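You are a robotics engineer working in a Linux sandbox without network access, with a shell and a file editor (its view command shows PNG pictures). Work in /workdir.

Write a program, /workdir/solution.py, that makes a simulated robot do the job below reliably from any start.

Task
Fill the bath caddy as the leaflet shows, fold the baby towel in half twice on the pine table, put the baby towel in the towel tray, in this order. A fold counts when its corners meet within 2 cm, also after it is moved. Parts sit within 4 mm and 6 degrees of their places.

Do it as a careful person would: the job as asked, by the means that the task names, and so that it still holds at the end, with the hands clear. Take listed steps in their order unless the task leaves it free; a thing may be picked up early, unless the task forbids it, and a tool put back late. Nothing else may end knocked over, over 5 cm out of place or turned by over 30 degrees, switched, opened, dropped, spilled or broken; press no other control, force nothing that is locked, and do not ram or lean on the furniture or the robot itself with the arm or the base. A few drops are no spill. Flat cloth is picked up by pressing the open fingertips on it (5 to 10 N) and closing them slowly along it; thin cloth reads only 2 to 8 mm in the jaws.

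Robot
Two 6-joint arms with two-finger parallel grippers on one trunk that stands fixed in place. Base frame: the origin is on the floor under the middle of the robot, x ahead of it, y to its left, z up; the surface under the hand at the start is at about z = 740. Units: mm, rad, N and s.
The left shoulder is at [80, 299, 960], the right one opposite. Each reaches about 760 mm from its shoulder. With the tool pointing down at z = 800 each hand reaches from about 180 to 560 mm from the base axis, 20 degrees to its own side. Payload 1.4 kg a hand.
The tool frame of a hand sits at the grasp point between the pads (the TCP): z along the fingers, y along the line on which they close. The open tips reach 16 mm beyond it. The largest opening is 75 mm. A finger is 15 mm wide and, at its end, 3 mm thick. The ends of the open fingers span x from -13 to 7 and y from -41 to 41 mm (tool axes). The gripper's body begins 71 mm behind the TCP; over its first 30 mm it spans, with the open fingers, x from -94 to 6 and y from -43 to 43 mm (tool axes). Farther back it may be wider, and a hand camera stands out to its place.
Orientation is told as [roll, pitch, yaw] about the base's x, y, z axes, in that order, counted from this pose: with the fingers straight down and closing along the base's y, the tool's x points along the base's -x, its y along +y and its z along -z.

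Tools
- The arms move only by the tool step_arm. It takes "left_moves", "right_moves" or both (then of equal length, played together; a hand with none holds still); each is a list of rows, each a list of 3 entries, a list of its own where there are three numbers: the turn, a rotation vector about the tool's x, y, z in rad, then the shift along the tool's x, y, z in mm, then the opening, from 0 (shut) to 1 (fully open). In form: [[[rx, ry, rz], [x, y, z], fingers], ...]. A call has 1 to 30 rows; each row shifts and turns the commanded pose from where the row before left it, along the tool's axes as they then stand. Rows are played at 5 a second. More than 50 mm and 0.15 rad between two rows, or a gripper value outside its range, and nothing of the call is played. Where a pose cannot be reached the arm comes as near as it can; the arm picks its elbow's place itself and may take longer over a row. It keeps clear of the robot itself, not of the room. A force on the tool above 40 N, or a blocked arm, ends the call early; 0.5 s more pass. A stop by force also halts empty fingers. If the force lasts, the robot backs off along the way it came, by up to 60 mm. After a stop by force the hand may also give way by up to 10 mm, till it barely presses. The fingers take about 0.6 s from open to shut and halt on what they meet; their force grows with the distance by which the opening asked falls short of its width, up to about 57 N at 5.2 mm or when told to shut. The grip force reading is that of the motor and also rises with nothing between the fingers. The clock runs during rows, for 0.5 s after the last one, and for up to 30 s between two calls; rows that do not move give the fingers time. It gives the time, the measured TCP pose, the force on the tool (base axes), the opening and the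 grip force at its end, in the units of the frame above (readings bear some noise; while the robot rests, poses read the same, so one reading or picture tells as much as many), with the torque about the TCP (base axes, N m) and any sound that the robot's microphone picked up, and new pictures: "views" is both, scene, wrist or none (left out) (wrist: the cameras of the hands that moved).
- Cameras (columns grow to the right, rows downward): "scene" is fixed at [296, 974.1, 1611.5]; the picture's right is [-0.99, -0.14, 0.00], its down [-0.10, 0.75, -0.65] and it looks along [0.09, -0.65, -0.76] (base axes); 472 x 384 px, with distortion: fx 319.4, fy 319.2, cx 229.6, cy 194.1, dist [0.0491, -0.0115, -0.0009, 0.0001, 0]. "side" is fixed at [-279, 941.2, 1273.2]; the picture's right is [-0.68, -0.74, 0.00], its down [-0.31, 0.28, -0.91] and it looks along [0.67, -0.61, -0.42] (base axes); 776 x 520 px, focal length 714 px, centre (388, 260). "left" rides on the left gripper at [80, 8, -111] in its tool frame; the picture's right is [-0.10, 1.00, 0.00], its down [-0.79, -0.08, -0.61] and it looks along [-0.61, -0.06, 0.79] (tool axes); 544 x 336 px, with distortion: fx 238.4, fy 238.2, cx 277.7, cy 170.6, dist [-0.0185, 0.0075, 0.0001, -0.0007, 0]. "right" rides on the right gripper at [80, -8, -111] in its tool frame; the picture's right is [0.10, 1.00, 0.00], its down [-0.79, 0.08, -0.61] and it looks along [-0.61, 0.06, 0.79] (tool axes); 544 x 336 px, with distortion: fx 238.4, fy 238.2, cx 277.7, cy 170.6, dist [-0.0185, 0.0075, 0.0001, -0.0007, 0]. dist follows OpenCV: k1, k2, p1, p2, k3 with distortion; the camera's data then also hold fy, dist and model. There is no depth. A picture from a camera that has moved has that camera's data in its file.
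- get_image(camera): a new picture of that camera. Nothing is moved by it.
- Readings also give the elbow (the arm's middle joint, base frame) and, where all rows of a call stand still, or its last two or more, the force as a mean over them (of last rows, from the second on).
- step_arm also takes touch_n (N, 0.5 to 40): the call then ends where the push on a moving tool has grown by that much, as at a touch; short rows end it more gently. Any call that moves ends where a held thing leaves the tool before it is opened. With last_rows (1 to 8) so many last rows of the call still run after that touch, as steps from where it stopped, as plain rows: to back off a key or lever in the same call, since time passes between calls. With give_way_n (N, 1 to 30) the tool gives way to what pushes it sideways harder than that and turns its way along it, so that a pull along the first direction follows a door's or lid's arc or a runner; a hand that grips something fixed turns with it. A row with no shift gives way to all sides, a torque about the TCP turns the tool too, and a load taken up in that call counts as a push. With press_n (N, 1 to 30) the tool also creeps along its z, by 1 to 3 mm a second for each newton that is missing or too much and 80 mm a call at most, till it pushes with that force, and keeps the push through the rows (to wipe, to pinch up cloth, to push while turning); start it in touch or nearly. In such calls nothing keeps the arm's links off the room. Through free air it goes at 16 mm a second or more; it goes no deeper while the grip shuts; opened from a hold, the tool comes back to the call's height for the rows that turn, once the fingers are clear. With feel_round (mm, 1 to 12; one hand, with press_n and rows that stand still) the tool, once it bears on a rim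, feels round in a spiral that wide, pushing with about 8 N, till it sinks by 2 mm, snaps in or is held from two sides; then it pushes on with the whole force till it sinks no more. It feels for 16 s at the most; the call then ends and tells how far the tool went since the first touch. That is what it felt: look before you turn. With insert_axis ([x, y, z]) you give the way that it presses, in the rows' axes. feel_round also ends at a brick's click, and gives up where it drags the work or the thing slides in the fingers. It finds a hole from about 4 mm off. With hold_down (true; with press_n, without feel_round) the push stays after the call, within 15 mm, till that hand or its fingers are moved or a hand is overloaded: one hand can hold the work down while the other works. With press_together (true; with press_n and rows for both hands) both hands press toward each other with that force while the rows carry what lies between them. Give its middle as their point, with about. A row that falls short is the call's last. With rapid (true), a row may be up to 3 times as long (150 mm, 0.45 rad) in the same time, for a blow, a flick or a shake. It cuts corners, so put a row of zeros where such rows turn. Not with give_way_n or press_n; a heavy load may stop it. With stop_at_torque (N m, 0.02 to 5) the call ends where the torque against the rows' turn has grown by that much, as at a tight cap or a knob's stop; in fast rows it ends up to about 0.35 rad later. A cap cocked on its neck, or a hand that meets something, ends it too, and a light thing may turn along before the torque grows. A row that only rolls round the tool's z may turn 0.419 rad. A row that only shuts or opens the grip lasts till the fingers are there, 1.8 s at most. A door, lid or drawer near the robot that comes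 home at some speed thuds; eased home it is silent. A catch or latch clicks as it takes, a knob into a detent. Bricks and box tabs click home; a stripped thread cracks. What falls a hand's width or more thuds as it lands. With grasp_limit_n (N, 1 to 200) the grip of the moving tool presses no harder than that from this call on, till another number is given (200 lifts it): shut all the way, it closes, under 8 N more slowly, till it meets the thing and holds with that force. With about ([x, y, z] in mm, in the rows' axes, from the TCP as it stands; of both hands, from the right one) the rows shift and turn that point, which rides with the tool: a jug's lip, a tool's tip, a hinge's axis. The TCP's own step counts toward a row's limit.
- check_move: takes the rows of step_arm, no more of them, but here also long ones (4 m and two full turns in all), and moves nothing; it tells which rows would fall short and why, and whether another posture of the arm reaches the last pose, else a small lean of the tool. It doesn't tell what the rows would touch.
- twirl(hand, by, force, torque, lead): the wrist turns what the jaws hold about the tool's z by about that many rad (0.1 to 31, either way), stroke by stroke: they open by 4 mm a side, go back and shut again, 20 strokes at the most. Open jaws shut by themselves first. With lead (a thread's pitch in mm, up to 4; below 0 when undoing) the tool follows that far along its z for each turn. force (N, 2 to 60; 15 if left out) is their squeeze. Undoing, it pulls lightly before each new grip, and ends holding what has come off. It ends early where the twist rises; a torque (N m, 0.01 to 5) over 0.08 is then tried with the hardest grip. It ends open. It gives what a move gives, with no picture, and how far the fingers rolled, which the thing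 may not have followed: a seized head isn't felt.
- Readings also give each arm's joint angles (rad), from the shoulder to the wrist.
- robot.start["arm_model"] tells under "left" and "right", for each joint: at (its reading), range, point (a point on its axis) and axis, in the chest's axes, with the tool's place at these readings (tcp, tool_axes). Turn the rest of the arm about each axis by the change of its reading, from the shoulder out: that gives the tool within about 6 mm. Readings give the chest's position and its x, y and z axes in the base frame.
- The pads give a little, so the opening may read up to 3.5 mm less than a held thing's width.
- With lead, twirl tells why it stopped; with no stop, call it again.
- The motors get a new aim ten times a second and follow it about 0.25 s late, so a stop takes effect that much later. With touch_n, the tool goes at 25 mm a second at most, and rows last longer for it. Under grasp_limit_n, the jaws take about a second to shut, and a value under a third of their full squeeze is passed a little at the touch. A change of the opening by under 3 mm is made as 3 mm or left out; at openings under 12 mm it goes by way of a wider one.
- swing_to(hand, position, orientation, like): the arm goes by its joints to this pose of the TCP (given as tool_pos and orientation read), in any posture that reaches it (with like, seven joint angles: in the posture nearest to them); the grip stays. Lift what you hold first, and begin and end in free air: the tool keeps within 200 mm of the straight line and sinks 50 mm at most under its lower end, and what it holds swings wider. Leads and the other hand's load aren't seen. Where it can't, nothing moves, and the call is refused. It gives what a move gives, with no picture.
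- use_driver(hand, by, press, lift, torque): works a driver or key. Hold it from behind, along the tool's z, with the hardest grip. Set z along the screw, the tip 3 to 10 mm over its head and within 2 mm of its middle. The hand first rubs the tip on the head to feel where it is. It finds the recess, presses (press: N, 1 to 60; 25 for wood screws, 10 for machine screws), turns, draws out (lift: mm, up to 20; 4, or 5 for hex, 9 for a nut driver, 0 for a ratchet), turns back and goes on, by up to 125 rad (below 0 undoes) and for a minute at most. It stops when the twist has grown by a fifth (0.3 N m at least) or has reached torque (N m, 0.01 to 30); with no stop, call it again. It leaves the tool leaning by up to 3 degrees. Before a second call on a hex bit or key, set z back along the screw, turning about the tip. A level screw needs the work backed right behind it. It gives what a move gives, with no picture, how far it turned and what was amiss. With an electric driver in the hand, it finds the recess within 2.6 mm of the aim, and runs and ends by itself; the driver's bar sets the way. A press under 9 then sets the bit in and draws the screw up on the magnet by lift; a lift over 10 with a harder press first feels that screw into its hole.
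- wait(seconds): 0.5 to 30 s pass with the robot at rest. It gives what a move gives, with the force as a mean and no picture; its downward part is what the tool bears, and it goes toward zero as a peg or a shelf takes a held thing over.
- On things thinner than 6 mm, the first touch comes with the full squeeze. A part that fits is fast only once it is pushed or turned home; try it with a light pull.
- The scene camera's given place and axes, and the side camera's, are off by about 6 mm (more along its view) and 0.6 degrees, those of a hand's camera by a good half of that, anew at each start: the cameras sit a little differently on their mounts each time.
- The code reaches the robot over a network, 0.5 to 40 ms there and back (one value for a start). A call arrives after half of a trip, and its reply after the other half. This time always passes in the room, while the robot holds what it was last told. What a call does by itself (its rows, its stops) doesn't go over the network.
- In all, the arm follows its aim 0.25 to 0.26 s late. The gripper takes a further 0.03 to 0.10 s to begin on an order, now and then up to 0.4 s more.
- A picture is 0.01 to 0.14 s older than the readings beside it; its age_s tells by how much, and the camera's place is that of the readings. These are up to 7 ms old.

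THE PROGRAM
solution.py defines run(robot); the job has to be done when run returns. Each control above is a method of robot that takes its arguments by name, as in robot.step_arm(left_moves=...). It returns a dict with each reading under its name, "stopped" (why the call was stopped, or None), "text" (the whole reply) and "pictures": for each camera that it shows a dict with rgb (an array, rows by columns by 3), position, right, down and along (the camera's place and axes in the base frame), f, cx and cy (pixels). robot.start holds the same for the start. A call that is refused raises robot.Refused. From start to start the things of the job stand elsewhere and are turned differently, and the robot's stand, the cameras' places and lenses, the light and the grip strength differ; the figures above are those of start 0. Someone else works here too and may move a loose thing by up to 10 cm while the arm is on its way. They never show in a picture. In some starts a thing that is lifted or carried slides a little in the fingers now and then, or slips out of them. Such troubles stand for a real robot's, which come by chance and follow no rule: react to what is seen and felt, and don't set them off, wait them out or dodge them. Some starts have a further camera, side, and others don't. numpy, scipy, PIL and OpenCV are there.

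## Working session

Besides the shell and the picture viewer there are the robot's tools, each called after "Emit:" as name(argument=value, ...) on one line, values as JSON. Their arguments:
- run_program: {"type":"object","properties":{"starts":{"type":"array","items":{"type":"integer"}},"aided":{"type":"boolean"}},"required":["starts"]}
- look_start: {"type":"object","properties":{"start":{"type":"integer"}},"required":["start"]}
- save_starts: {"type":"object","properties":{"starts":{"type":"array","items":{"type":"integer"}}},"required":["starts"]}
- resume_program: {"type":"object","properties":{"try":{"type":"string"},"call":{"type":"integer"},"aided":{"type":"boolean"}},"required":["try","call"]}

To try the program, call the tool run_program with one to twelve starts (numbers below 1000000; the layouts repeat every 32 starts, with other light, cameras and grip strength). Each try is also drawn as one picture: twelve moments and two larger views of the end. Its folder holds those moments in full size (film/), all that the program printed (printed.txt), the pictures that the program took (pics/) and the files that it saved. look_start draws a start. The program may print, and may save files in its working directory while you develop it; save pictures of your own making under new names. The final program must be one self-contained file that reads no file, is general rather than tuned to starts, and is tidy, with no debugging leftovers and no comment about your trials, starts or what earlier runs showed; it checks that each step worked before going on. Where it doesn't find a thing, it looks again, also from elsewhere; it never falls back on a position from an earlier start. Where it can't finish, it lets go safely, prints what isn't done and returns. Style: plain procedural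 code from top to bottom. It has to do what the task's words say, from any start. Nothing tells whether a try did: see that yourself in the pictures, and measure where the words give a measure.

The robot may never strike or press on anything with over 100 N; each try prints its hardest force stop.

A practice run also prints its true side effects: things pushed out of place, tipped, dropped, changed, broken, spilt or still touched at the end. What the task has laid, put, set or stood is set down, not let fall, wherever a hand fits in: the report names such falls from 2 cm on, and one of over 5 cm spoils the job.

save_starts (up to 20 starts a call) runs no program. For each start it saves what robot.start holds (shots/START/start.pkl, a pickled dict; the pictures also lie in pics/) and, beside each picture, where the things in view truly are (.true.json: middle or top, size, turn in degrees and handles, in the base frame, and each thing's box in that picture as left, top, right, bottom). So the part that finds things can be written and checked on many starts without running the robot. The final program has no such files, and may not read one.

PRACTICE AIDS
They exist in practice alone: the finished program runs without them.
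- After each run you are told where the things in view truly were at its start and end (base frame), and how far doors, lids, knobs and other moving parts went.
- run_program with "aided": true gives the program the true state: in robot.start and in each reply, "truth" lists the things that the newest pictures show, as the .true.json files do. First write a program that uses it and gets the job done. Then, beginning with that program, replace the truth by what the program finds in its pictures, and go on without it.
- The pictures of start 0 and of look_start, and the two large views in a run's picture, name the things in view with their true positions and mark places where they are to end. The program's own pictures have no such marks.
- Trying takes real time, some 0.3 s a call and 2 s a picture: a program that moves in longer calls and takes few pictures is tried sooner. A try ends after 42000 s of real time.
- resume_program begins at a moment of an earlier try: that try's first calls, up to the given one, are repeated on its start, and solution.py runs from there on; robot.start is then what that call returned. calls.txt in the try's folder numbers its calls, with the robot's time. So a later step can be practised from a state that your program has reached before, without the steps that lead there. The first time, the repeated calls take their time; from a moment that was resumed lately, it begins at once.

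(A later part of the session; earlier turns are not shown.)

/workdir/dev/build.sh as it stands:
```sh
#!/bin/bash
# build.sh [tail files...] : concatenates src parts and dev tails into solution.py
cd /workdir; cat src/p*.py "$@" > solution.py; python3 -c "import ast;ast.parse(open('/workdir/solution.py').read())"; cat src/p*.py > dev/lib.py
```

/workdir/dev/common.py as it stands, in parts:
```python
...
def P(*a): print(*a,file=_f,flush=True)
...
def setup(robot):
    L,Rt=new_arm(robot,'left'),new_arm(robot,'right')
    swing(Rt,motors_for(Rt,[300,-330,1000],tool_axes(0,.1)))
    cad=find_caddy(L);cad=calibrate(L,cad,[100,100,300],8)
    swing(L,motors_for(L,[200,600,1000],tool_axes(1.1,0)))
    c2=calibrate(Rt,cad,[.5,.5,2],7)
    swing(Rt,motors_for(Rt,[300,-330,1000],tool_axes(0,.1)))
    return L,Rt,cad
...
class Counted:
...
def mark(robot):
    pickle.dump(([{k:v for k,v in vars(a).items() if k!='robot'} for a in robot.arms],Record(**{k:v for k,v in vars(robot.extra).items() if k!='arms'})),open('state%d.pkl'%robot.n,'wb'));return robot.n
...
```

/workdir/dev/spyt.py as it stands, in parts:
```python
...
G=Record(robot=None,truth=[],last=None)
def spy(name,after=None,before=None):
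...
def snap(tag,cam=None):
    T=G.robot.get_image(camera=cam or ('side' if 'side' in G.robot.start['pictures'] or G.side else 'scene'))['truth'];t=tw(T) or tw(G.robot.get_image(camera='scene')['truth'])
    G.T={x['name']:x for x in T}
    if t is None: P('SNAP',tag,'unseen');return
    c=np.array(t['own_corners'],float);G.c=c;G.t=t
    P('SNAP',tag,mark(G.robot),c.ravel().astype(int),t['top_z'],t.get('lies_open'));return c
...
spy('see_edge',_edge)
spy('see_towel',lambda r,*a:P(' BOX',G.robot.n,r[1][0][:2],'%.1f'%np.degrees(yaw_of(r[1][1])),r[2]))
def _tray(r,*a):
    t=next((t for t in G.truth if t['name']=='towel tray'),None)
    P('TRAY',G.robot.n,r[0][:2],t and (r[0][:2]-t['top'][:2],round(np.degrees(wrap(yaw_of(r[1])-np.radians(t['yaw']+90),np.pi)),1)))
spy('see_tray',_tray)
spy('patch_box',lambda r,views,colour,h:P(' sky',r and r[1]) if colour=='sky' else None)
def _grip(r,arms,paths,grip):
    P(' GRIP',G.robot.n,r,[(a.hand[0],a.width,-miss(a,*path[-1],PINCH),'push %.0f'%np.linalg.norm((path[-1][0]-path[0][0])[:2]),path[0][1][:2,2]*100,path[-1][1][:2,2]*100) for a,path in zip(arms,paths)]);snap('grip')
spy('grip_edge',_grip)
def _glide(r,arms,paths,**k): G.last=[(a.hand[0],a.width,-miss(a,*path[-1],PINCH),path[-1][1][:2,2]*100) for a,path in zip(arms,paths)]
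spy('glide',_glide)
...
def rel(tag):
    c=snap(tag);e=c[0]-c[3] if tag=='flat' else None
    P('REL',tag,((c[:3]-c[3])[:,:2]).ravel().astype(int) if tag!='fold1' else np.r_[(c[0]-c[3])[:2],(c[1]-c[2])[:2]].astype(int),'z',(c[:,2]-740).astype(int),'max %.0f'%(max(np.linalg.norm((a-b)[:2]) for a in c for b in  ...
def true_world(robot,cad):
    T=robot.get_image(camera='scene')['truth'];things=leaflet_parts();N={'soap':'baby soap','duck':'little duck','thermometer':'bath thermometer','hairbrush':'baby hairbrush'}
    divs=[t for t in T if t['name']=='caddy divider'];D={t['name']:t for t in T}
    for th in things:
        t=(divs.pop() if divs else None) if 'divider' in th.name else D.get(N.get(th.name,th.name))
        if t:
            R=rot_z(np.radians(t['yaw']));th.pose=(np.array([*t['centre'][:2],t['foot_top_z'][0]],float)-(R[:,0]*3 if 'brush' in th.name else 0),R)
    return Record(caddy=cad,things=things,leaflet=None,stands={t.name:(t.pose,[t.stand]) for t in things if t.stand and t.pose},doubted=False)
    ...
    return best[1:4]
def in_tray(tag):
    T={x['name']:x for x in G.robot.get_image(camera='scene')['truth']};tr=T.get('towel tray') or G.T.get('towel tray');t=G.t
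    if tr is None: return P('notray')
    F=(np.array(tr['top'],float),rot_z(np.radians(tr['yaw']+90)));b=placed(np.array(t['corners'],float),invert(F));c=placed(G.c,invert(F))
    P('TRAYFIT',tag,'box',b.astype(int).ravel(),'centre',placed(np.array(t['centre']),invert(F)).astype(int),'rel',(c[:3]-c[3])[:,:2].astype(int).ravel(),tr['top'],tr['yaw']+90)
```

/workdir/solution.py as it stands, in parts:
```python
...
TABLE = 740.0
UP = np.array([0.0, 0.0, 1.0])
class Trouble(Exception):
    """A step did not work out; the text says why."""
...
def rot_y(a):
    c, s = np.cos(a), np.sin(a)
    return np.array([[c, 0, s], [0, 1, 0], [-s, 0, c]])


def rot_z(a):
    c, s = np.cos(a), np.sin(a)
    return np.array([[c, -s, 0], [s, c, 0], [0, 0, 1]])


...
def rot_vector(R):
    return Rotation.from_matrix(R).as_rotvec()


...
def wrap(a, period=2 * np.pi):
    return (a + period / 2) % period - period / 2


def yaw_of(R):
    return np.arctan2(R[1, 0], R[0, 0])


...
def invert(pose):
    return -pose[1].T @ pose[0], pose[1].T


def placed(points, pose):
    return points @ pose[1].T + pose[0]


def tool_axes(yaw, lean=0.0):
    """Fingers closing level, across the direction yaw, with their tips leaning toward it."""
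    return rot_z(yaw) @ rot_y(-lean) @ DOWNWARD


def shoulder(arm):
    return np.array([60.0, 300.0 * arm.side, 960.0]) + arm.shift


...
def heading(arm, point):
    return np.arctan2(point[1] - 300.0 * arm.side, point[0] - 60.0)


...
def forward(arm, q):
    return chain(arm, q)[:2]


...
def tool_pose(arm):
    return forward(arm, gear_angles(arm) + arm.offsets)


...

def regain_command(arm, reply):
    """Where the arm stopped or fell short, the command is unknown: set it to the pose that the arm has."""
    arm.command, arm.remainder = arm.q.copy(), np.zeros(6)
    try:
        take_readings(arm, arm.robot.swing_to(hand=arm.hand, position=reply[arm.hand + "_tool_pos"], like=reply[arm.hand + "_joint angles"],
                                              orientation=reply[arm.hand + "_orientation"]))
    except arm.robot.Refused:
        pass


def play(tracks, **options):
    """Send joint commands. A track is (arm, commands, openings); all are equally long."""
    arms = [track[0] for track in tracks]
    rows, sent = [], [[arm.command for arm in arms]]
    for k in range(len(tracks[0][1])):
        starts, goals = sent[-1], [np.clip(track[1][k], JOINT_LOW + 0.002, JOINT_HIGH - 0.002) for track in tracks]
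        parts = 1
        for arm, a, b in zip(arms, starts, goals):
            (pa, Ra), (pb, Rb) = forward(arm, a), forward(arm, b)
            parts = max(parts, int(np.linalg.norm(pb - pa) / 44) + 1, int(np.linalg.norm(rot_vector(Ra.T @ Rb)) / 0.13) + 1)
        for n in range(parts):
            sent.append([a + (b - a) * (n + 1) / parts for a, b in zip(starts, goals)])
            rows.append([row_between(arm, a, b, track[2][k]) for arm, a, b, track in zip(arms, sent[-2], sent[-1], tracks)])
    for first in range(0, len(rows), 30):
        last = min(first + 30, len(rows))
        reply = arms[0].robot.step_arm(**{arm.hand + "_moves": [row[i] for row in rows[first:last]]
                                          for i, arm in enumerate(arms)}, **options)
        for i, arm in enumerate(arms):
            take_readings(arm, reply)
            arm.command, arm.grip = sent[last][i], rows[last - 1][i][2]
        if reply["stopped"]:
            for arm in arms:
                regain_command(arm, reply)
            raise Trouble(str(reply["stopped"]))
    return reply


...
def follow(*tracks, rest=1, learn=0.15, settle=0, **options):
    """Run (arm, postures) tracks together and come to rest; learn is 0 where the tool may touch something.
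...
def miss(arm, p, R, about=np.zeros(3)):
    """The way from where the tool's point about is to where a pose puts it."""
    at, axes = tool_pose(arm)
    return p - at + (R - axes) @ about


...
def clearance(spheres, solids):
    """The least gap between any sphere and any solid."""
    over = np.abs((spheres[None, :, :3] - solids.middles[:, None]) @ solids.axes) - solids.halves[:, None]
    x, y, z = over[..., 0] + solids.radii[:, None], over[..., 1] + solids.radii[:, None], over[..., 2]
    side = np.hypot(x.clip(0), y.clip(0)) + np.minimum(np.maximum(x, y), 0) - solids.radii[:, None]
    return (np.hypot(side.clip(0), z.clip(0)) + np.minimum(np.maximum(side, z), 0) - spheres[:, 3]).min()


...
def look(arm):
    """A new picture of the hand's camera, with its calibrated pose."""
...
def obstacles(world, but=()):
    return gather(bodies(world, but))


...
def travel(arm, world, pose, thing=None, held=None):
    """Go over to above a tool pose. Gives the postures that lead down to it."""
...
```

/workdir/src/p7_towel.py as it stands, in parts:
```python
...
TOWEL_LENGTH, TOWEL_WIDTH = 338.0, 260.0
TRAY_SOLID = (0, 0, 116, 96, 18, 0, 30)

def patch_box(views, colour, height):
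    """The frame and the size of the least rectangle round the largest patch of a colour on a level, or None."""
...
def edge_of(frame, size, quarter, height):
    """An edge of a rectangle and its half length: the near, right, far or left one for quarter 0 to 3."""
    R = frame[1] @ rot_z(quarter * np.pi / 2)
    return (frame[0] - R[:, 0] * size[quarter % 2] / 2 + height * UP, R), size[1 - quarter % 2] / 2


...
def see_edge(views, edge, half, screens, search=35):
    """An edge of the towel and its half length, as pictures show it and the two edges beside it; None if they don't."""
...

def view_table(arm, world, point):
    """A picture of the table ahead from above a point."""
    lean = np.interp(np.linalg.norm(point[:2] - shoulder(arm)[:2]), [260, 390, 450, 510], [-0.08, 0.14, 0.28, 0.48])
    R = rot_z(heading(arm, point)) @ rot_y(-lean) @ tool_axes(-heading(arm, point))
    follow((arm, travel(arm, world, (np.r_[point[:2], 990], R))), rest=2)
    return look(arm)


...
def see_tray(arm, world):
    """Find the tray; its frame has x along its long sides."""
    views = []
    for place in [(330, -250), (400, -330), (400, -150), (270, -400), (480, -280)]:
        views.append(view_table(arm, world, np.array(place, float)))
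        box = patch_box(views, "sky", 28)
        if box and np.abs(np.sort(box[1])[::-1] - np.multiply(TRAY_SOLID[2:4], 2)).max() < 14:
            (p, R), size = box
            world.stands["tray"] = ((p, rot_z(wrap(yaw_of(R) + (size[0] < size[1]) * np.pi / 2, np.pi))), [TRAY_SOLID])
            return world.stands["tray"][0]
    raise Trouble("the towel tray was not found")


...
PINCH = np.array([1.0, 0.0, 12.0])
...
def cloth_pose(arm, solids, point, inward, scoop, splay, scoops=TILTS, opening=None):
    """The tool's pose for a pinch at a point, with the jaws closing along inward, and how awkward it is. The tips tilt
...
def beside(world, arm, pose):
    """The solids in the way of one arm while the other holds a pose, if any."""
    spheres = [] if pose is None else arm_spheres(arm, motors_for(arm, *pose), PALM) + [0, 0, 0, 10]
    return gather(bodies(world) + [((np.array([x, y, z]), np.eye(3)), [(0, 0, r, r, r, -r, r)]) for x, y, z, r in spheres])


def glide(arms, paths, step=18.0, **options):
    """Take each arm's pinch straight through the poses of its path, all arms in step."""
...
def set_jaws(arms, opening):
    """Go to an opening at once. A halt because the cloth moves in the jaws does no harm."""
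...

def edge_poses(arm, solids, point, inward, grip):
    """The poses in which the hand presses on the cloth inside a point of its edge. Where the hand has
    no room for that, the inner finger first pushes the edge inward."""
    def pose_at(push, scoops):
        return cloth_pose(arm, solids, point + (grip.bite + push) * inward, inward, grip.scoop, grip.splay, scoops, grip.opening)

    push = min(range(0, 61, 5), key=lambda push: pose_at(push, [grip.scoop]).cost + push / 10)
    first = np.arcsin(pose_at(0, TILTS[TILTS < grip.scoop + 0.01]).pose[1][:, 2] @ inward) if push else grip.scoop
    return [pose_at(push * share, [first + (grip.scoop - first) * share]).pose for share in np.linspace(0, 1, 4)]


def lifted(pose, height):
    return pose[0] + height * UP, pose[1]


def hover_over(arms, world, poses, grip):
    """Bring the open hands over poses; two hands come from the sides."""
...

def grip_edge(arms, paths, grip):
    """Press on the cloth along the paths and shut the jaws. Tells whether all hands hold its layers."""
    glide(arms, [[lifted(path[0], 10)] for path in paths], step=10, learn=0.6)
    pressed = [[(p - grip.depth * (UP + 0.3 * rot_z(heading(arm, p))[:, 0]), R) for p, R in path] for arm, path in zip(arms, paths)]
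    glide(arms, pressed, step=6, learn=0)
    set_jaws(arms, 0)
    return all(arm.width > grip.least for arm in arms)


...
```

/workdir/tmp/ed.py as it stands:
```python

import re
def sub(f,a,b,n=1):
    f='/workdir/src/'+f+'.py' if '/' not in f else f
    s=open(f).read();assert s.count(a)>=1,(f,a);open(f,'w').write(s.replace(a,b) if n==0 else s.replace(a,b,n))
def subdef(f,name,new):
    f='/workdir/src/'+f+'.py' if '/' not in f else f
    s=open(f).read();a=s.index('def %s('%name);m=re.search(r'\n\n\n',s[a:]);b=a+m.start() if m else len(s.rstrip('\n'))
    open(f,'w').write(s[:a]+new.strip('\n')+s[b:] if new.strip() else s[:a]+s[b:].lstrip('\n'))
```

```bash
cd /workdir && cp -r src src_053 && cd tmp && python3 - <<'E'
from ed import *
sub('p1_arm','''def regain_command(''','''def row_size(arm, a, b):
    """The way between two joint commands, as a share of the longest row."""
    (pa, Ra), (pb, Rb) = forward(arm, a), forward(arm, b)
    return max(np.linalg.norm(pb - pa) / 45, np.linalg.norm(rot_vector(Ra.T @ Rb)) / 0.135)


def regain_command(''')
sub('p1_arm','''        parts = 1
        for arm, a, b in zip(arms, starts, goals):
            (pa, Ra), (pb, Rb) = forward(arm, a), forward(arm, b)
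            parts = max(parts, int(np.linalg.norm(pb - pa) / 44) + 1, int(np.linalg.norm(rot_vector(Ra.T @ Rb)) / 0.13) + 1)
        for n in range(parts):
''','''        parts = 1
        while any(row_size(arm, a + (b - a) * n / parts, a + (b - a) * (n + 1) / parts) > 1
                  for arm, a, b in zip(arms, starts, goals) for n in range(parts)):
            parts += 1
        for n in range(parts):
''')
s=open('/workdir/src/p7_towel.py').read()
a=s.index('def edge_poses');b=s.index('def lifted');s=s[:a]+s[b:]
a=s.index('def grip_edge')
s=s[:a]+'''def press_on(arms, poses, depth):
    """From above, press the fingertips on the cloth."""
    glide(arms, [[lifted(pose, 10)] for pose in poses], step=10, learn=0.6)
    glide(arms, [[(p - depth * (UP + 0.3 * rot_z(heading(arm, p))[:, 0]), R)] for arm, (p, R) in zip(arms, poses)], step=6, learn=0)


def release(arms, opening):
    """Let the cloth go and rise from it."""
    set_jaws(arms, opening)
    glide(arms, [[lifted(tool_pose(arm), 30)] for arm in arms], step=10, learn=0)
    glide(arms, [[lifted(tool_pose(arm), 50)] for arm in arms], step=25, learn=0)


def edge_grips(arms, world, edge, grip):
    """For each arm, the pose in which it presses on the cloth inside an edge, and its cost."""
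    grips = []
    for arm in arms:
        point = placed(np.array([grip.bite, arm.side * grip.apart / 2, 0]), edge)
        solids = beside(world, arms[0], grips[0].pose if grips else None)
        grips.append(cloth_pose(arm, solids, point, edge[1][:, 0], grip.scoop, grip.splay, [grip.scoop], grip.opening))
    return grips


def stand_back(world, busy):
    for arm in world.arms:
        if all(arm is not other for other in busy):
            hover_at(arm, world, shoulder(arm) + [190, 60 * arm.side, 0])


def take_edge(arms, world, found, grip):
    """Look at an edge of the towel from close by and grip it. Gives its frame."""
    stand_back(world, arms)
    hover_over(arms, world, [way.pose for way in edge_grips(arms, world, found[0], grip)], grip)
    close = see_edge([look(arm) for arm in arms], *found, obstacles(world), 20)
    if close is None or np.linalg.norm(close[0][0] - found[0][0]) > 15:
        raise Trouble("the towel is not where it was")
    press_on(arms, [way.pose for way in edge_grips(arms, world, close[0], grip)], grip.depth)
    set_jaws(arms, 0)
    if any(arm.width < grip.least for arm in arms):
        raise Trouble("the towel's edge was not caught")
    return close[0]


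def carry(arms, world, grip, frame, knots):
    """Take the held edge through knots (x, y, height, scoop) of a frame whose x points into the cloth as it lay."""
    paths, level = [], (np.r_[frame[0][:2], TABLE], frame[1])
    for arm in arms:
        paths.append([cloth_pose(arm, beside(world, arms[0], paths[0][k] if paths else None),
                                 placed(np.array([x, y + arm.side * grip.taut / 2, height]), level), frame[1][:, 0], scoop, grip.splay).pose
                      for k, (x, y, height, scoop) in enumerate(knots)])
    glide(arms, paths, learn=0)
    if any(arm.width < 0.6 * grip.least for arm in arms):
        raise Trouble("the towel slipped out of the fingers")


# ---------------------------------------------------------- folding the towel
# The first fold leaves the top layer a little to the left, because the second
# fold takes more cloth from its outer layer than from its inner one.

SINGLE = Record(opening=36.0, bite=24.0, scoop=0.1, splay=0.15, depth=9.0, least=1.2, apart=222.0, taut=230.0)
DOUBLE = Record(opening=44.0, bite=33.0, scoop=0.25, splay=0.0, depth=9.0, least=3.2, apart=0.0, taut=0.0)
FOURFOLD = Record(opening=50.0, bite=28.0, scoop=0.3, splay=0.0, depth=9.0, least=6.0, apart=0.0, taut=0.0)
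STAGGER = 8.0
HEM = 27.0
CLEAR_OF_TRUNK = 230.0


def slide_out(world, frame, distance):
    """Press the open fingertips on the flat towel and slide it away from the robot."""
    arm = world.arms[0] if frame[0][1] > 0 else world.arms[1]
    start = placed(np.array([30, 18, 0]), frame)
    poses = [cloth_pose(arm, obstacles(world), point, frame[1][:, 1], 0, 0, [0], SINGLE.opening).pose
             for point in (start, start + [distance, 0, 0])]
    stand_back(world, [arm])
    hover_over([arm], world, poses[:1], SINGLE)
    press_on([arm], poses[:1], 6)
    glide([arm], [[lifted(poses[1], -6)]], step=8, learn=0)
    release([arm], SINGLE.opening)


def free_lane(world, fold):
    """How far to the side of a fold line's frame the folded towel has most room, also for a finger at its right."""
    solids = obstacles(world)
    rims = [(np.array([[x, y, 5, 0] for x in range(first, last, 10)], float), wanted)
            for first, last, y, wanted in [(-40, 180, 130 + STAGGER, 14), (-40, 180, -130, 10), (65, 100, -130, 36)]]

    def crowding(shift):
        gaps = [wanted - clearance(np.c_[placed(rim[:, :3] + [0, shift, 0], fold), rim[:, 3]], solids) for rim, wanted in rims]
        return np.square(np.maximum(gaps, 0)) @ [1, 1, 0.25] + 0.02 * shift ** 2
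    return min(range(-40, 41, 2), key=crowding)


def fold_away(world, towel):
    """The first fold: both hands take the near edge, draw the towel flat and lay that edge on the far one."""
    arms, found = world.arms, towel_edge(world, towel, 0)
    nearest = found[0][0][0] - SINGLE.apart / 2 * abs(found[0][1][1, 0])
    if nearest < CLEAR_OF_TRUNK:
        return slide_out(world, towel.frame, CLEAR_OF_TRUNK + 25 - nearest)
    p, R = take_edge(arms, world, found, SINGLE)
    held = np.mean([placed(placed(PINCH, tool_pose(arm)), invert((p, R)))[0] for arm in arms])
    fold = np.clip(p[0], 297, 320) + SINGLE.apart / 2 * abs(R[1, 0]) - p[0]
    lane = free_lane(world, (np.r_[(p + fold * R[:, 0])[:2], TABLE], R))
    carry(arms, world, SINGLE, (p, R), [(held, 0, 20, 0.05), (fold - 65, lane / 2, 25, 0), (fold - 65, lane, 166, 0)])
    guess = p + R @ [fold + TOWEL_LENGTH / 2, lane, 0], R @ rot_z(np.pi)
    p, R = (see_edge([look(arm) for arm in arms], guess, TOWEL_WIDTH / 2, obstacles(world), 45) or [guess])[0]
    carry(arms, world, SINGLE, (p, R @ rot_z(np.pi)), [(x, STAGGER, height, 0) for x, height in ((-169, 158), (-70, 88), (-HEM, 43))])
    release(arms, 52)


def fold_aside(world, towel):
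    """The second fold: one hand takes the middle of the right edge and lays it on the left one."""
    def awkwardness(arm):
        try:
            lay = placed(np.array([TOWEL_WIDTH - HEM, 0, 45]), found[0])
            return edge_grips([arm], world, found[0], DOUBLE)[0].cost + cloth_pose(arm, obstacles(world), lay, found[0][1][:, 0], -0.15, 0).cost
        except Trouble:
            return np.inf

    found = towel_edge(world, towel, 1)
    arm = min(world.arms, key=awkwardness)
    p, R = take_edge([arm], world, found, DOUBLE)
    carry([arm], world, DOUBLE, (p, R), [(10, 0, 12, 0.25), (65, 0, 65, 0), (125, 0, 118, 0)])
    guess = p + R[:, 0] * TOWEL_WIDTH, R @ rot_z(np.pi)
    p, R = (see_edge([look(arm)], guess, TOWEL_LENGTH / 4, obstacles(world), 30) or [guess])[0]
    carry([arm], world, DOUBLE, (p, R @ rot_z(np.pi)), [(x - STAGGER / 2, 0, height, -0.15) for x, height in ((-60, 90), (-HEM, 52))])
    release([arm], 52)


def put_in_tray(world, towel):
    """Take the folded towel by its back and draw it over the rim into the tray."""
    arm = world.arms[1]
    p, R = see_tray(arm, world)
    tray = p, R @ rot_z(np.pi / 2)
    back = take_edge([arm], world, towel_edge(world, towel, 1), FOURFOLD)
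    carry([arm], world, FOURFOLD, back, [(-15, 0, 22, 0.3)])
    carry([arm], world, FOURFOLD, tray, [(150, 0, 70, 0.3), (100, 0, 80, 0.3)])
    carry([arm], world, FOURFOLD, tray, [(40, 0, 76, 0.3), (-25, 0, 52, 0.3), (-62, 0, 24, 0.2)])
    release([arm], arm.width + 22)
'''
open('/workdir/src/p7_towel.py','w').write(s)
subdef('p7_towel','view_table','''
def hover_at(arm, world, point):
    """Go to high above a point, with the camera on the table ahead."""
    lean = np.interp(np.linalg.norm(point[:2] - shoulder(arm)[:2]), [260, 390, 450, 510], [-0.08, 0.14, 0.28, 0.48])
    R = rot_z(heading(arm, point)) @ rot_y(-lean) @ tool_axes(-heading(arm, point))
    follow((arm, travel(arm, world, (np.r_[point[:2], 990], R))), rest=2)


def view_table(arm, world, place):
    hover_at(arm, world, np.array(place, float))
    return look(arm)
''')
subdef('p7_towel','see_towel','''
def see_towel(world):
    """The towel's outline in pictures from both hands, and how often that shows it to be folded (None: crumpled)."""
    views = []
    for places in ([(250, 270), (250, -160)], [(390, 200), (390, -90)], [(300, 420), (330, -330)]):
        views += [view_table(arm, world, place) for arm, place in zip(world.arms, places)]
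        box = patch_box(views, "purple", 8)
        if box and len(views) > 2:
            folds = [k for k, shape in enumerate(TOWEL_SHAPES) if np.abs(box[1] - shape).max() < 28]
            return Record(views=views, frame=box[0], size=box[1], folds=folds[0] if folds else None)
    raise Trouble("the towel was not found")


def towel_edge(world, towel, quarter):
    height = (3, 7, 14)[towel.folds]
    found = see_edge(towel.views, *edge_of(*patch_box(towel.views, "purple", height), quarter, height), obstacles(world))
    if found is None:
        raise Trouble("the towel's edge was not seen")
    return found
''')
sub('p7_towel','view_table(arm, world, np.array(place, float)))','view_table(arm, world, place))')
sub('p7_towel','TRAY_SOLID =','TOWEL_SHAPES = [(345, 260), (175, 266), (178, 138)]\nTRAY_SOLID =')

f='/workdir/dev/spyt.py'
sub(f,"spy('see_towel',lambda r,*a:P(' BOX',G.robot.n,r[1][0][:2],'%.1f'%np.degrees(yaw_of(r[1][1])),r[2]))","spy('see_towel',lambda r,*a:P(' BOX',G.robot.n,r.frame[0][:2],'%.1f'%np.degrees(yaw_of(r.frame[1])),r.size,r.folds))")
s=open(f).read();a=s.index('def _grip');b=s.index('def _glide')
s=s[:a]+'''def _press(r,arms,poses,d): G.press=[(a.hand[0],-miss(a,*p,PINCH),p[1][:2,2]*100) for a,p in zip(arms,poses)]
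spy('press_on',_press)
def _take(r,arms,*a): P(' GRIP',G.robot.n,[a.width for a in arms],G.press);snap('grip')
spy('take_edge',_take)
spy('release',None,lambda arms,o:P(' pre',mark(G.robot)))
'''+s[b:]
a=s.index('def in_tray')
s=s[:a]+'''def in_tray(tag):
    T=G.robot.get_image(camera='scene')['truth'];trs=[x for x in T if x['name']=='towel tray'] or [G.T.get('towel tray')];tr=trs[0];t=G.t
    if tr is None: return P('notray')
    at=np.array(tr.get('top') or tr['centre'],float);yaw=tr['yaw']+90
    F=(at,rot_z(wrap(np.radians(yaw),np.pi)));b=placed(np.array(t['corners'],float),invert(F));c=placed(G.c,invert(F))
    P('TRAYFIT',tag,'box',b[:,:2].min(0).astype(int),b[:,:2].max(0).astype(int),'centre',placed(np.array(t['centre']),invert(F)).astype(int),'rel',(c[:3]-c[3])[:,:2].astype(int).ravel(),'tray moved',(at-G.tray0)[:2],'' if 'top' in tr else trs)
'''
open(f,'w').write(s)
sub(f,"    P('TRAY',G.robot.n,","    if t and 'top' not in t: P(t);t['top']=t['centre']\n    if t: G.tray0=np.array(t['top'],float)\n    P('TRAY',G.robot.n,")
sub(f,"spy('patch_box',lambda r,views,colour,h:P(' sky',r and r[1]) if colour=='sky' else None)\n","")
open('/workdir/dev/tail_t.py','w').write('''def towel_stage(world):
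    for k in range(7):
        towel=see_towel(world)
        if towel.folds is None: P('MESS');break
        P('STAGE',towel.folds,mark(G.robot))
        try:
            [fold_away,fold_aside,put_in_tray][towel.folds](world,towel)
            rel(['fold1','fold2','tray'][towel.folds])
            if towel.folds==2: in_tray('end');see_towel(world);see_tray(world.arms[1],world);break
        except Trouble as e:
            P('TROUBLE',G.robot.n,e);snap('trouble');release([a for a in world.arms if a.grip==0] or world.arms,40);snap('after')
def run(robot):
    robot=Counted(robot);G.robot=robot;L,Rt,cad=setup(robot);robot.arms=[L,Rt];robot.cap=400
    world=robot.extra=true_world(robot,cad);world.arms=[L,Rt];G.keep=True
    try:
        snap('flat');see_tray(Rt,world);towel_stage(world)
    except Exception: P(traceback.format_exc()[-400:])
    except Cap: P('Error: CAP')
''')
E
cd /workdir; dev/build.sh dev/common.py dev/spyt.py dev/tail_t.py; python3 -m pyflakes solution.py 2>/dev/null | head
```

```text
(no output)
```

Emit:
run_program(starts=[12,9,23,26,20,15,19,18], aided=true)

```text
start 12: the program ran to its end; ended at 152 s after 100 calls; force stops 0; side effects: none; picture: runs/056_start12/film.png
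truly, at the start (base frame, mm): bath caddy middle [484.0, 403.0, 760.0], turned 88.0 degrees; bath foam bottle middle [523.0, 753.0, 802.0], turned 4.0 degrees; shampoo bottle middle [447.0, 830.0, 799.0], turned -149.0 degrees; body milk bottle middle [346.0, 830.0, 794.0], turned 177.0 degrees; massage oil bottle middle [540.0, 575.0, 789.0], turned -28.0 degrees; caddy divider middle [381.0, 669.0, 769.0], turned -87.0 degrees; caddy divider middle [384.0, 618.0, 769.0], turned -87.0 degrees; baby soap middle [271.0, 674.0, 752.0], turned -137.0 degrees; cream jar middle [339.0, 517.0, 763.0], turned 33.0 degrees; little duck middle [244.0, 572.0, 764.0], turned 155.0 degrees; baby hairbrush middle [219.0, 346.0, 805.0], turned -121.0 degrees; bath thermometer middle [274.0, 317.0, 797.0], turned -121.0 degrees; baby towel middle [360.0, 100.0, 745.0], its own corners [[191.0, 228.0, 743.0], [193.0, -31.0, 743.0], [529.0, -6.0, 743.0], [529.0, 219.0, 743.0]], 97% lying open; pine table top [545.0, 250.0, 740.0], turned -90.0 degrees; towel tray top [343.0, -177.0, 744.0], turned -110.0 degrees; brush block middle [247.0, 333.0, 756.0], turned -121.0 degrees
truly, at the end (base frame, mm): bath caddy middle [484.0, 403.0, 760.0], turned 88.0 degrees; bath foam bottle middle [523.0, 753.0, 802.0], turned 4.0 degrees; shampoo bottle middle [447.0, 830.0, 799.0], turned -149.0 degrees; body milk bottle middle [346.0, 830.0, 794.0], turned 177.0 degrees; massage oil bottle middle [540.0, 575.0, 789.0], turned -28.0 degrees; caddy divider middle [381.0, 669.0, 769.0], turned -87.0 degrees; caddy divider middle [384.0, 618.0, 769.0], turned -87.0 degrees; baby soap middle [271.0, 674.0, 752.0], turned -137.0 degrees; cream jar middle [339.0, 517.0, 763.0], turned 33.0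 degrees; little duck middle [244.0, 572.0, 764.0], turned 155.0 degrees; baby hairbrush middle [219.0, 346.0, 805.0], turned -121.0 degrees; bath thermometer middle [274.0, 317.0, 797.0], turned -121.0 degrees; baby towel middle [411.0, 94.0, 744.0], its own corners [[250.0, 225.0, 743.0], [246.0, -28.0, 743.0], [556.0, -41.0, 743.0], [569.0, 215.0, 743.0]], 93% lying open; pine table top [545.0, 250.0, 740.0], turned -90.0 degrees; towel tray top [343.0, -177.0, 744.0], turned -110.0 degrees; towel tray middle [343.0, -177.0, 754.0], turned -110.0 degrees

start 9: the program ran to its end; ended at 444 s after 305 calls; force stops 0; side effects: none; picture: runs/056_start9/film.png
truly, at the start (base frame, mm): bath caddy middle [472.0, 343.0, 760.0], turned 91.0 degrees; bath foam bottle middle [541.0, 531.0, 802.0], turned 93.0 degrees; shampoo bottle middle [327.0, 718.0, 799.0], turned 21.0 degrees; body milk bottle middle [541.0, 587.0, 794.0], turned -12.0 degrees; massage oil bottle middle [227.0, 472.0, 789.0], turned -21.0 degrees; caddy divider middle [291.0, 609.0, 769.0], turned -74.0 degrees; caddy divider middle [305.0, 559.0, 769.0], turned -74.0 degrees; baby soap middle [277.0, 318.0, 752.0], turned 53.0 degrees; cream jar middle [317.0, 424.0, 763.0], turned 111.0 degrees; little duck middle [402.0, 662.0, 764.0], turned -44.0 degrees; baby hairbrush middle [291.0, 219.0, 805.0], turned -95.0 degrees; bath thermometer middle [353.0, 217.0, 797.0], turned -95.0 degrees; baby towel middle [441.0, 36.0, 745.0], its own corners [[271.0, 164.0, 743.0], [274.0, -95.0, 743.0], [610.0, -70.0, 743.0], [610.0, 156.0, 743.0]], 95% lying open; pine table top [595.0, 200.0, 740.0], turned -90.0 degrees; towel tray top [494.0, -277.0, 744.0], turned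 -69.0 degrees; brush block middle [323.0, 219.0, 756.0], turned -95.0 degrees
truly, at the end (base frame, mm): bath caddy middle [472.0, 343.0, 760.0], turned 91.0 degrees; bath foam bottle middle [541.0, 531.0, 802.0], turned 93.0 degrees; shampoo bottle middle [327.0, 718.0, 799.0], turned 21.0 degrees; body milk bottle middle [541.0, 587.0, 794.0], turned -12.0 degrees; massage oil bottle middle [227.0, 472.0, 789.0], turned -21.0 degrees; caddy divider middle [291.0, 609.0, 769.0], turned -74.0 degrees; caddy divider middle [305.0, 559.0, 769.0], turned -74.0 degrees; baby soap middle [277.0, 318.0, 752.0], turned 53.0 degrees; cream jar middle [317.0, 424.0, 763.0], turned 111.0 degrees; little duck middle [402.0, 662.0, 764.0], turned -44.0 degrees; baby hairbrush middle [291.0, 219.0, 805.0], turned -95.0 degrees; bath thermometer middle [353.0, 217.0, 797.0], turned -95.0 degrees; baby towel middle [403.0, 90.0, 753.0], its own corners [[477.0, 150.0, 748.0], [480.0, 174.0, 743.0], [474.0, 117.0, 762.0], [477.0, 154.0, 743.0]], 30% lying open; pine table top [595.0, 200.0, 740.0], turned -90.0 degrees; towel tray top [494.0, -277.0, 744.0], turned -69.0 degrees; brush block middle [323.0, 219.0, 756.0], turned -95.0 degrees

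start 23: the program ran to its end; ended at 280 s after 196 calls; force stops 0; side effects: none; picture: runs/056_start23/film.png
truly, at the start (base frame, mm): bath caddy middle [455.0, 316.0, 760.0], turned -90.0 degrees; bath foam bottle middle [570.0, 516.0, 802.0], turned -163.0 degrees; shampoo bottle middle [450.0, 691.0, 799.0], turned 79.0 degrees; body milk bottle middle [580.0, 331.0, 794.0], turned -60.0 degrees; massage oil bottle middle [331.0, 490.0, 789.0], turned 166.0 degrees; caddy divider middle [337.0, 619.0, 769.0], turned -100.0 degrees; caddy divider middle [328.0, 567.0, 769.0], turned -100.0 degrees; baby soap middle [528.0, 684.0, 752.0], turned 104.0 degrees; cream jar middle [269.0, 473.0, 763.0], turned 78.0 degrees; little duck middle [331.0, 347.0, 764.0], turned 6.0 degrees; baby hairbrush middle [253.0, 220.0, 805.0], turned -89.0 degrees; bath thermometer middle [315.0, 224.0, 797.0], turned -89.0 degrees; baby towel middle [449.0, 55.0, 745.0], its own corners [[274.0, 176.0, 743.0], [288.0, -83.0, 743.0], [622.0, -42.0, 743.0], [612.0, 183.0, 743.0]], 96% lying open; pine table top [595.0, 200.0, 740.0], turned -90.0 degrees; towel tray top [462.0, -248.0, 744.0], turned -109.0 degrees; slotted block middle [333.0, 593.0, 750.0], turned -100.0 degrees
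truly, at the end (base frame, mm): bath caddy middle [455.0, 316.0, 760.0], turned -90.0 degrees; bath foam bottle middle [570.0, 516.0, 802.0], turned -163.0 degrees; shampoo bottle middle [450.0, 691.0, 799.0], turned 79.0 degrees; body milk bottle middle [580.0, 331.0, 794.0], turned -60.0 degrees; massage oil bottle middle [331.0, 490.0, 789.0], turned 166.0 degrees; caddy divider middle [337.0, 619.0, 769.0], turned -100.0 degrees; caddy divider middle [328.0, 567.0, 769.0], turned -100.0 degrees; baby soap middle [528.0, 684.0, 752.0], turned 104.0 degrees; cream jar middle [269.0, 473.0, 763.0], turned 78.0 degrees; little duck middle [331.0, 347.0, 764.0], turned 6.0 degrees; baby hairbrush middle [253.0, 220.0, 805.0], turned -89.0 degrees; bath thermometer middle [315.0, 224.0, 797.0], turned -89.0 degrees; baby towel middle [458.0, -248.0, 756.0], its own corners [[551.0, -208.0, 752.0], [553.0, -203.0, 757.0], [542.0, -220.0, 766.0], [552.0, -216.0, 747.0]], 27% lying open; pine table top [595.0, 200.0, 740.0], turned -90.0 degrees; towel tray top [462.0, -248.0, 744.0], turned -109.0 degrees; brush block middle [284.0, 224.0, 756.0], turned -89.0 degrees

start 26: the program ran to its end; ended at 281 s after 197 calls; force stops 0; side effects: none; picture: runs/056_start26/film.png
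truly, at the start (base frame, mm): bath caddy middle [461.0, 380.0, 760.0], turned -92.0 degrees; bath foam bottle middle [580.0, 413.0, 802.0], turned 55.0 degrees; shampoo bottle middle [230.0, 625.0, 799.0], turned -108.0 degrees; body milk bottle middle [423.0, 564.0, 794.0], turned 53.0 degrees; massage oil bottle middle [243.0, 767.0, 789.0], turned -127.0 degrees; caddy divider middle [378.0, 685.0, 769.0], turned -90.0 degrees; caddy divider middle [378.0, 633.0, 769.0], turned -90.0 degrees; baby soap middle [311.0, 541.0, 752.0], turned -128.0 degrees; cream jar middle [554.0, 668.0, 763.0], turned 103.0 degrees; little duck middle [269.0, 459.0, 764.0], turned -1.0 degrees; baby hairbrush middle [259.0, 353.0, 805.0], turned -119.0 degrees; bath thermometer middle [315.0, 326.0, 797.0], turned -118.0 degrees; baby towel middle [421.0, 116.0, 745.0], its own corners [[246.0, 236.0, 743.0], [260.0, -23.0, 743.0], [594.0, 17.0, 743.0], [584.0, 243.0, 743.0]], 95% lying open; pine table top [595.0, 250.0, 740.0], turned -90.0 degrees; towel tray top [490.0, -232.0, 744.0], turned -120.0 degrees; towel tray middle [490.0, -232.0, 754.0], turned -120.0 degrees
truly, at the end (base frame, mm): bath caddy middle [461.0, 380.0, 760.0], turned -92.0 degrees; bath foam bottle middle [580.0, 413.0, 802.0], turned 55.0 degrees; shampoo bottle middle [230.0, 625.0, 799.0], turned -108.0 degrees; body milk bottle middle [423.0, 564.0, 794.0], turned 53.0 degrees; massage oil bottle middle [243.0, 767.0, 789.0], turned -127.0 degrees; caddy divider middle [378.0, 685.0, 769.0], turned -90.0 degrees; caddy divider middle [378.0, 633.0, 769.0], turned -90.0 degrees; baby soap middle [311.0, 541.0, 752.0], turned -128.0 degrees; cream jar middle [554.0, 668.0, 763.0], turned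 103.0 degrees; little duck middle [269.0, 459.0, 764.0], turned -1.0 degrees; baby hairbrush middle [259.0, 353.0, 805.0], turned -119.0 degrees; bath thermometer middle [315.0, 326.0, 797.0], turned -118.0 degrees; baby towel middle [486.0, -234.0, 756.0], its own corners [[588.0, -224.0, 753.0], [577.0, -199.0, 757.0], [580.0, -233.0, 763.0], [592.0, -229.0, 747.0]], 28% lying open; pine table top [595.0, 250.0, 740.0], turned -90.0 degrees; towel tray top [490.0, -232.0, 744.0], turned -120.0 degrees; towel tray middle [490.0, -232.0, 754.0], turned -120.0 degrees

start 20: the program ran to its end; ended at 398 s after 281 calls; force stops 0; side effects: none; picture: runs/056_start20/film.png
truly, at the start (base frame, mm): bath caddy middle [529.0, 210.0, 760.0], turned -75.0 degrees; bath foam bottle middle [444.0, 414.0, 802.0], turned 134.0 degrees; shampoo bottle middle [536.0, 462.0, 799.0], turned -142.0 degrees; body milk bottle middle [675.0, 499.0, 794.0], turned -14.0 degrees; massage oil bottle middle [287.0, 279.0, 789.0], turned 171.0 degrees; caddy divider middle [338.0, 492.0, 769.0], turned -91.0 degrees; caddy divider middle [336.0, 440.0, 769.0], turned -91.0 degrees; baby soap middle [563.0, 586.0, 752.0], turned 81.0 degrees; cream jar middle [352.0, 350.0, 763.0], turned 124.0 degrees; little duck middle [377.0, 270.0, 764.0], turned -147.0 degrees; baby hairbrush middle [293.0, 188.0, 805.0], turned -93.0 degrees; bath thermometer middle [355.0, 188.0, 797.0], turned -93.0 degrees; baby towel middle [475.0, -85.0, 745.0], its own corners [[309.0, 48.0, 743.0], [305.0, -212.0, 743.0], [641.0, -196.0, 743.0], [647.0, 30.0, 743.0]], 96% lying open; pine table top [645.0, 50.0, 740.0], turned -90.0 degrees; towel tray top [532.0, -398.0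, 744.0], turned -62.0 degrees; slotted block middle [337.0, 466.0, 750.0], turned -91.0 degrees
truly, at the end (base frame, mm): bath caddy middle [529.0, 210.0, 760.0], turned -75.0 degrees; bath foam bottle middle [444.0, 414.0, 802.0], turned 134.0 degrees; shampoo bottle middle [536.0, 462.0, 799.0], turned -142.0 degrees; body milk bottle middle [675.0, 499.0, 794.0], turned -14.0 degrees; massage oil bottle middle [287.0, 279.0, 789.0], turned 171.0 degrees; caddy divider middle [338.0, 492.0, 769.0], turned -91.0 degrees; caddy divider middle [336.0, 440.0, 769.0], turned -91.0 degrees; baby soap middle [563.0, 586.0, 752.0], turned 81.0 degrees; cream jar middle [352.0, 350.0, 763.0], turned 124.0 degrees; little duck middle [377.0, 270.0, 764.0], turned -147.0 degrees; baby hairbrush middle [293.0, 188.0, 805.0], turned -93.0 degrees; bath thermometer middle [355.0, 188.0, 797.0], turned -93.0 degrees; baby towel middle [541.0, -386.0, 756.0], its own corners [[589.0, -306.0, 752.0], [573.0, -279.0, 747.0], [602.0, -318.0, 767.0], [594.0, -305.0, 747.0]], 30% lying open; pine table top [645.0, 50.0, 740.0], turned -90.0 degrees; towel tray top [532.0, -398.0, 744.0], turned -62.0 degrees; brush block middle [324.0, 189.0, 756.0], turned -93.0 degrees

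start 15: the program ran to its end; ended at 285 s after 184 calls; force stops 1, the hardest at 44 N; side effects: none; picture: runs/056_start15/film.png
truly, at the start (base frame, mm): bath caddy middle [432.0, 366.0, 760.0], turned 100.0 degrees; bath foam bottle middle [578.0, 606.0, 802.0], turned 145.0 degrees; shampoo bottle middle [360.0, 625.0, 799.0], turned 96.0 degrees; body milk bottle middle [386.0, 683.0, 794.0], turned -97.0 degrees; massage oil bottle middle [491.0, 627.0, 789.0], turned 46.0 degrees; caddy divider middle [278.0, 672.0, 769.0], turned -91.0 degrees; caddy divider middle [278.0, 620.0, 769.0], turned -91.0 degrees; baby soap middle [467.0, 737.0, 752.0], turned 118.0 degrees; cream jar middle [238.0, 376.0, 763.0], turned -82.0 degrees; little duck middle [207.0, 449.0, 764.0], turned -124.0 degrees; baby hairbrush middle [233.0, 216.0, 805.0], turned -66.0 degrees; bath thermometer middle [289.0, 243.0, 797.0], turned -66.0 degrees; baby towel middle [360.0, 50.0, 745.0], its own corners [[191.0, 178.0, 743.0], [193.0, -81.0, 743.0], [529.0, -56.0, 743.0], [529.0, 169.0, 743.0]], 97% lying open; pine table top [545.0, 200.0, 740.0], turned -90.0 degrees; towel tray top [398.0, -196.0, 744.0], turned -84.0 degrees; brush block middle [261.0, 231.0, 756.0], turned -66.0 degrees
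truly, at the end (base frame, mm): bath caddy middle [432.0, 366.0, 760.0], turned 100.0 degrees; bath foam bottle middle [578.0, 606.0, 802.0], turned 145.0 degrees; shampoo bottle middle [360.0, 625.0, 799.0], turned 96.0 degrees; body milk bottle middle [386.0, 683.0, 794.0], turned -97.0 degrees; massage oil bottle middle [491.0, 627.0, 789.0], turned 46.0 degrees; caddy divider middle [278.0, 672.0, 769.0], turned -91.0 degrees; caddy divider middle [278.0, 620.0, 769.0], turned -91.0 degrees; baby soap middle [467.0, 737.0, 752.0], turned 118.0 degrees; cream jar middle [238.0, 376.0, 763.0], turned -82.0 degrees; little duck middle [207.0, 449.0, 764.0], turned -124.0 degrees; baby hairbrush middle [233.0, 216.0, 805.0], turned -66.0 degrees; bath thermometer middle [289.0, 243.0, 797.0], turned -66.0 degrees; baby towel middle [401.0, 44.0, 746.0], its own corners [[485.0, 171.0, 745.0], [498.0, -76.0, 747.0], [465.0, -87.0, 743.0], [470.0, 171.0, 743.0]], 52% lying open; pine table top [545.0, 200.0, 740.0], turned -90.0 degrees; towel tray top [398.0, -196.0, 744.0], turned -84.0 degrees; towel tray middle [398.0, -196.0, 754.0], turned -84.0 degrees

start 19: the program ran to its end; ended at 309 s after 209 calls; force stops 0; side effects: none; picture: runs/056_start19/film.png
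truly, at the start (base frame, mm): bath caddy middle [559.0, 358.0, 760.0], turned -90.0 degrees; bath foam bottle middle [680.0, 443.0, 802.0], turned -100.0 degrees; shampoo bottle middle [680.0, 542.0, 799.0], turned 16.0 degrees; body milk bottle middle [313.0, 601.0, 794.0], turned -131.0 degrees; massage oil bottle middle [398.0, 331.0, 789.0], turned -97.0 degrees; caddy divider middle [434.0, 567.0, 769.0], turned -96.0 degrees; caddy divider middle [429.0, 516.0, 769.0], turned -96.0 degrees; baby soap middle [534.0, 633.0, 752.0], turned 151.0 degrees; cream jar middle [347.0, 451.0, 763.0], turned -85.0 degrees; little duck middle [551.0, 539.0, 764.0], turned 176.0 degrees; baby hairbrush middle [345.0, 252.0, 805.0], turned -110.0 degrees; bath thermometer middle [405.0, 233.0, 797.0], turned -110.0 degrees; baby towel middle [575.0, 58.0, 745.0], its own corners [[410.0, 192.0, 743.0], [403.0, -67.0, 743.0], [740.0, -54.0, 743.0], [748.0, 172.0, 743.0]], 95% lying open; pine table top [695.0, 200.0, 740.0], turned -90.0 degrees; towel tray top [543.0, -216.0, 744.0], turned -103.0 degrees; brush block middle [376.0, 244.0, 756.0], turned -110.0 degrees
truly, at the end (base frame, mm): bath caddy middle [559.0, 358.0, 760.0], turned -90.0 degrees; bath foam bottle middle [680.0, 443.0, 802.0], turned -100.0 degrees; shampoo bottle middle [680.0, 542.0, 799.0], turned 16.0 degrees; body milk bottle middle [313.0, 601.0, 794.0], turned -131.0 degrees; massage oil bottle middle [398.0, 331.0, 789.0], turned -97.0 degrees; caddy divider middle [434.0, 567.0, 769.0], turned -96.0 degrees; caddy divider middle [429.0, 516.0, 769.0], turned -96.0 degrees; baby soap middle [534.0, 633.0, 752.0], turned 151.0 degrees; cream jar middle [347.0, 451.0, 763.0], turned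 -85.0 degrees; little duck middle [551.0, 539.0, 764.0], turned 176.0 degrees; baby hairbrush middle [345.0, 252.0, 805.0], turned -110.0 degrees; bath thermometer middle [405.0, 233.0, 797.0], turned -110.0 degrees; baby towel middle [551.0, -221.0, 756.0], its own corners [[648.0, -188.0, 754.0], [632.0, -167.0, 759.0], [637.0, -192.0, 765.0], [652.0, -190.0, 747.0]], 28% lying open; pine table top [695.0, 200.0, 740.0], turned -90.0 degrees; towel tray top [543.0, -216.0, 744.0], turned -103.0 degrees; brush block middle [376.0, 244.0, 756.0], turned -110.0 degrees

start 18: the program ran to its end; ended at 327 s after 223 calls; force stops 0; side effects: none; picture: runs/056_start18/film.png
truly, at the start (base frame, mm): bath caddy middle [492.0, 425.0, 760.0], turned -98.0 degrees; bath foam bottle middle [597.0, 729.0, 802.0], turned 87.0 degrees; shampoo bottle middle [433.0, 609.0, 799.0], turned -11.0 degrees; body milk bottle middle [359.0, 558.0, 794.0], turned -136.0 degrees; massage oil bottle middle [365.0, 407.0, 789.0], turned 169.0 degrees; caddy divider middle [317.0, 724.0, 769.0], turned -87.0 degrees; caddy divider middle [319.0, 672.0, 769.0], turned -87.0 degrees; baby soap middle [217.0, 711.0, 752.0], turned 177.0 degrees; cream jar middle [215.0, 570.0, 763.0], turned 36.0 degrees; little duck middle [253.0, 446.0, 764.0], turned -166.0 degrees; baby hairbrush middle [203.0, 316.0, 805.0], turned -70.0 degrees; bath thermometer middle [260.0, 340.0, 797.0], turned -70.0 degrees; baby towel middle [384.0, 155.0, 745.0], its own corners [[211.0, 279.0, 743.0], [220.0, 19.0, 743.0], [555.0, 53.0, 743.0], [550.0, 279.0, 743.0]], 95% lying open; pine table top [545.0, 300.0, 740.0], turned -90.0 degrees; towel tray top [381.0, -110.0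, 744.0], turned -76.0 degrees; towel tray middle [381.0, -110.0, 754.0], turned -76.0 degrees
truly, at the end (base frame, mm): bath caddy middle [492.0, 425.0, 760.0], turned -98.0 degrees; bath foam bottle middle [597.0, 729.0, 802.0], turned 87.0 degrees; shampoo bottle middle [433.0, 609.0, 799.0], turned -11.0 degrees; body milk bottle middle [359.0, 558.0, 794.0], turned -136.0 degrees; massage oil bottle middle [365.0, 407.0, 789.0], turned 169.0 degrees; caddy divider middle [317.0, 724.0, 769.0], turned -87.0 degrees; caddy divider middle [319.0, 672.0, 769.0], turned -87.0 degrees; baby soap middle [217.0, 711.0, 752.0], turned 177.0 degrees; cream jar middle [215.0, 570.0, 763.0], turned 36.0 degrees; little duck middle [253.0, 446.0, 764.0], turned -166.0 degrees; baby hairbrush middle [203.0, 316.0, 805.0], turned -70.0 degrees; bath thermometer middle [260.0, 340.0, 797.0], turned -70.0 degrees; baby towel middle [380.0, -121.0, 756.0], its own corners [[451.0, -43.0, 755.0], [428.0, -34.0, 752.0], [427.0, -52.0, 769.0], [455.0, -47.0, 747.0]], 28% lying open; pine table top [545.0, 300.0, 740.0], turned -90.0 degrees; towel tray top [382.0, -113.0, 744.0], turned -77.0 degrees; towel tray middle [382.0, -113.0, 754.0], turned -77.0 degrees
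```

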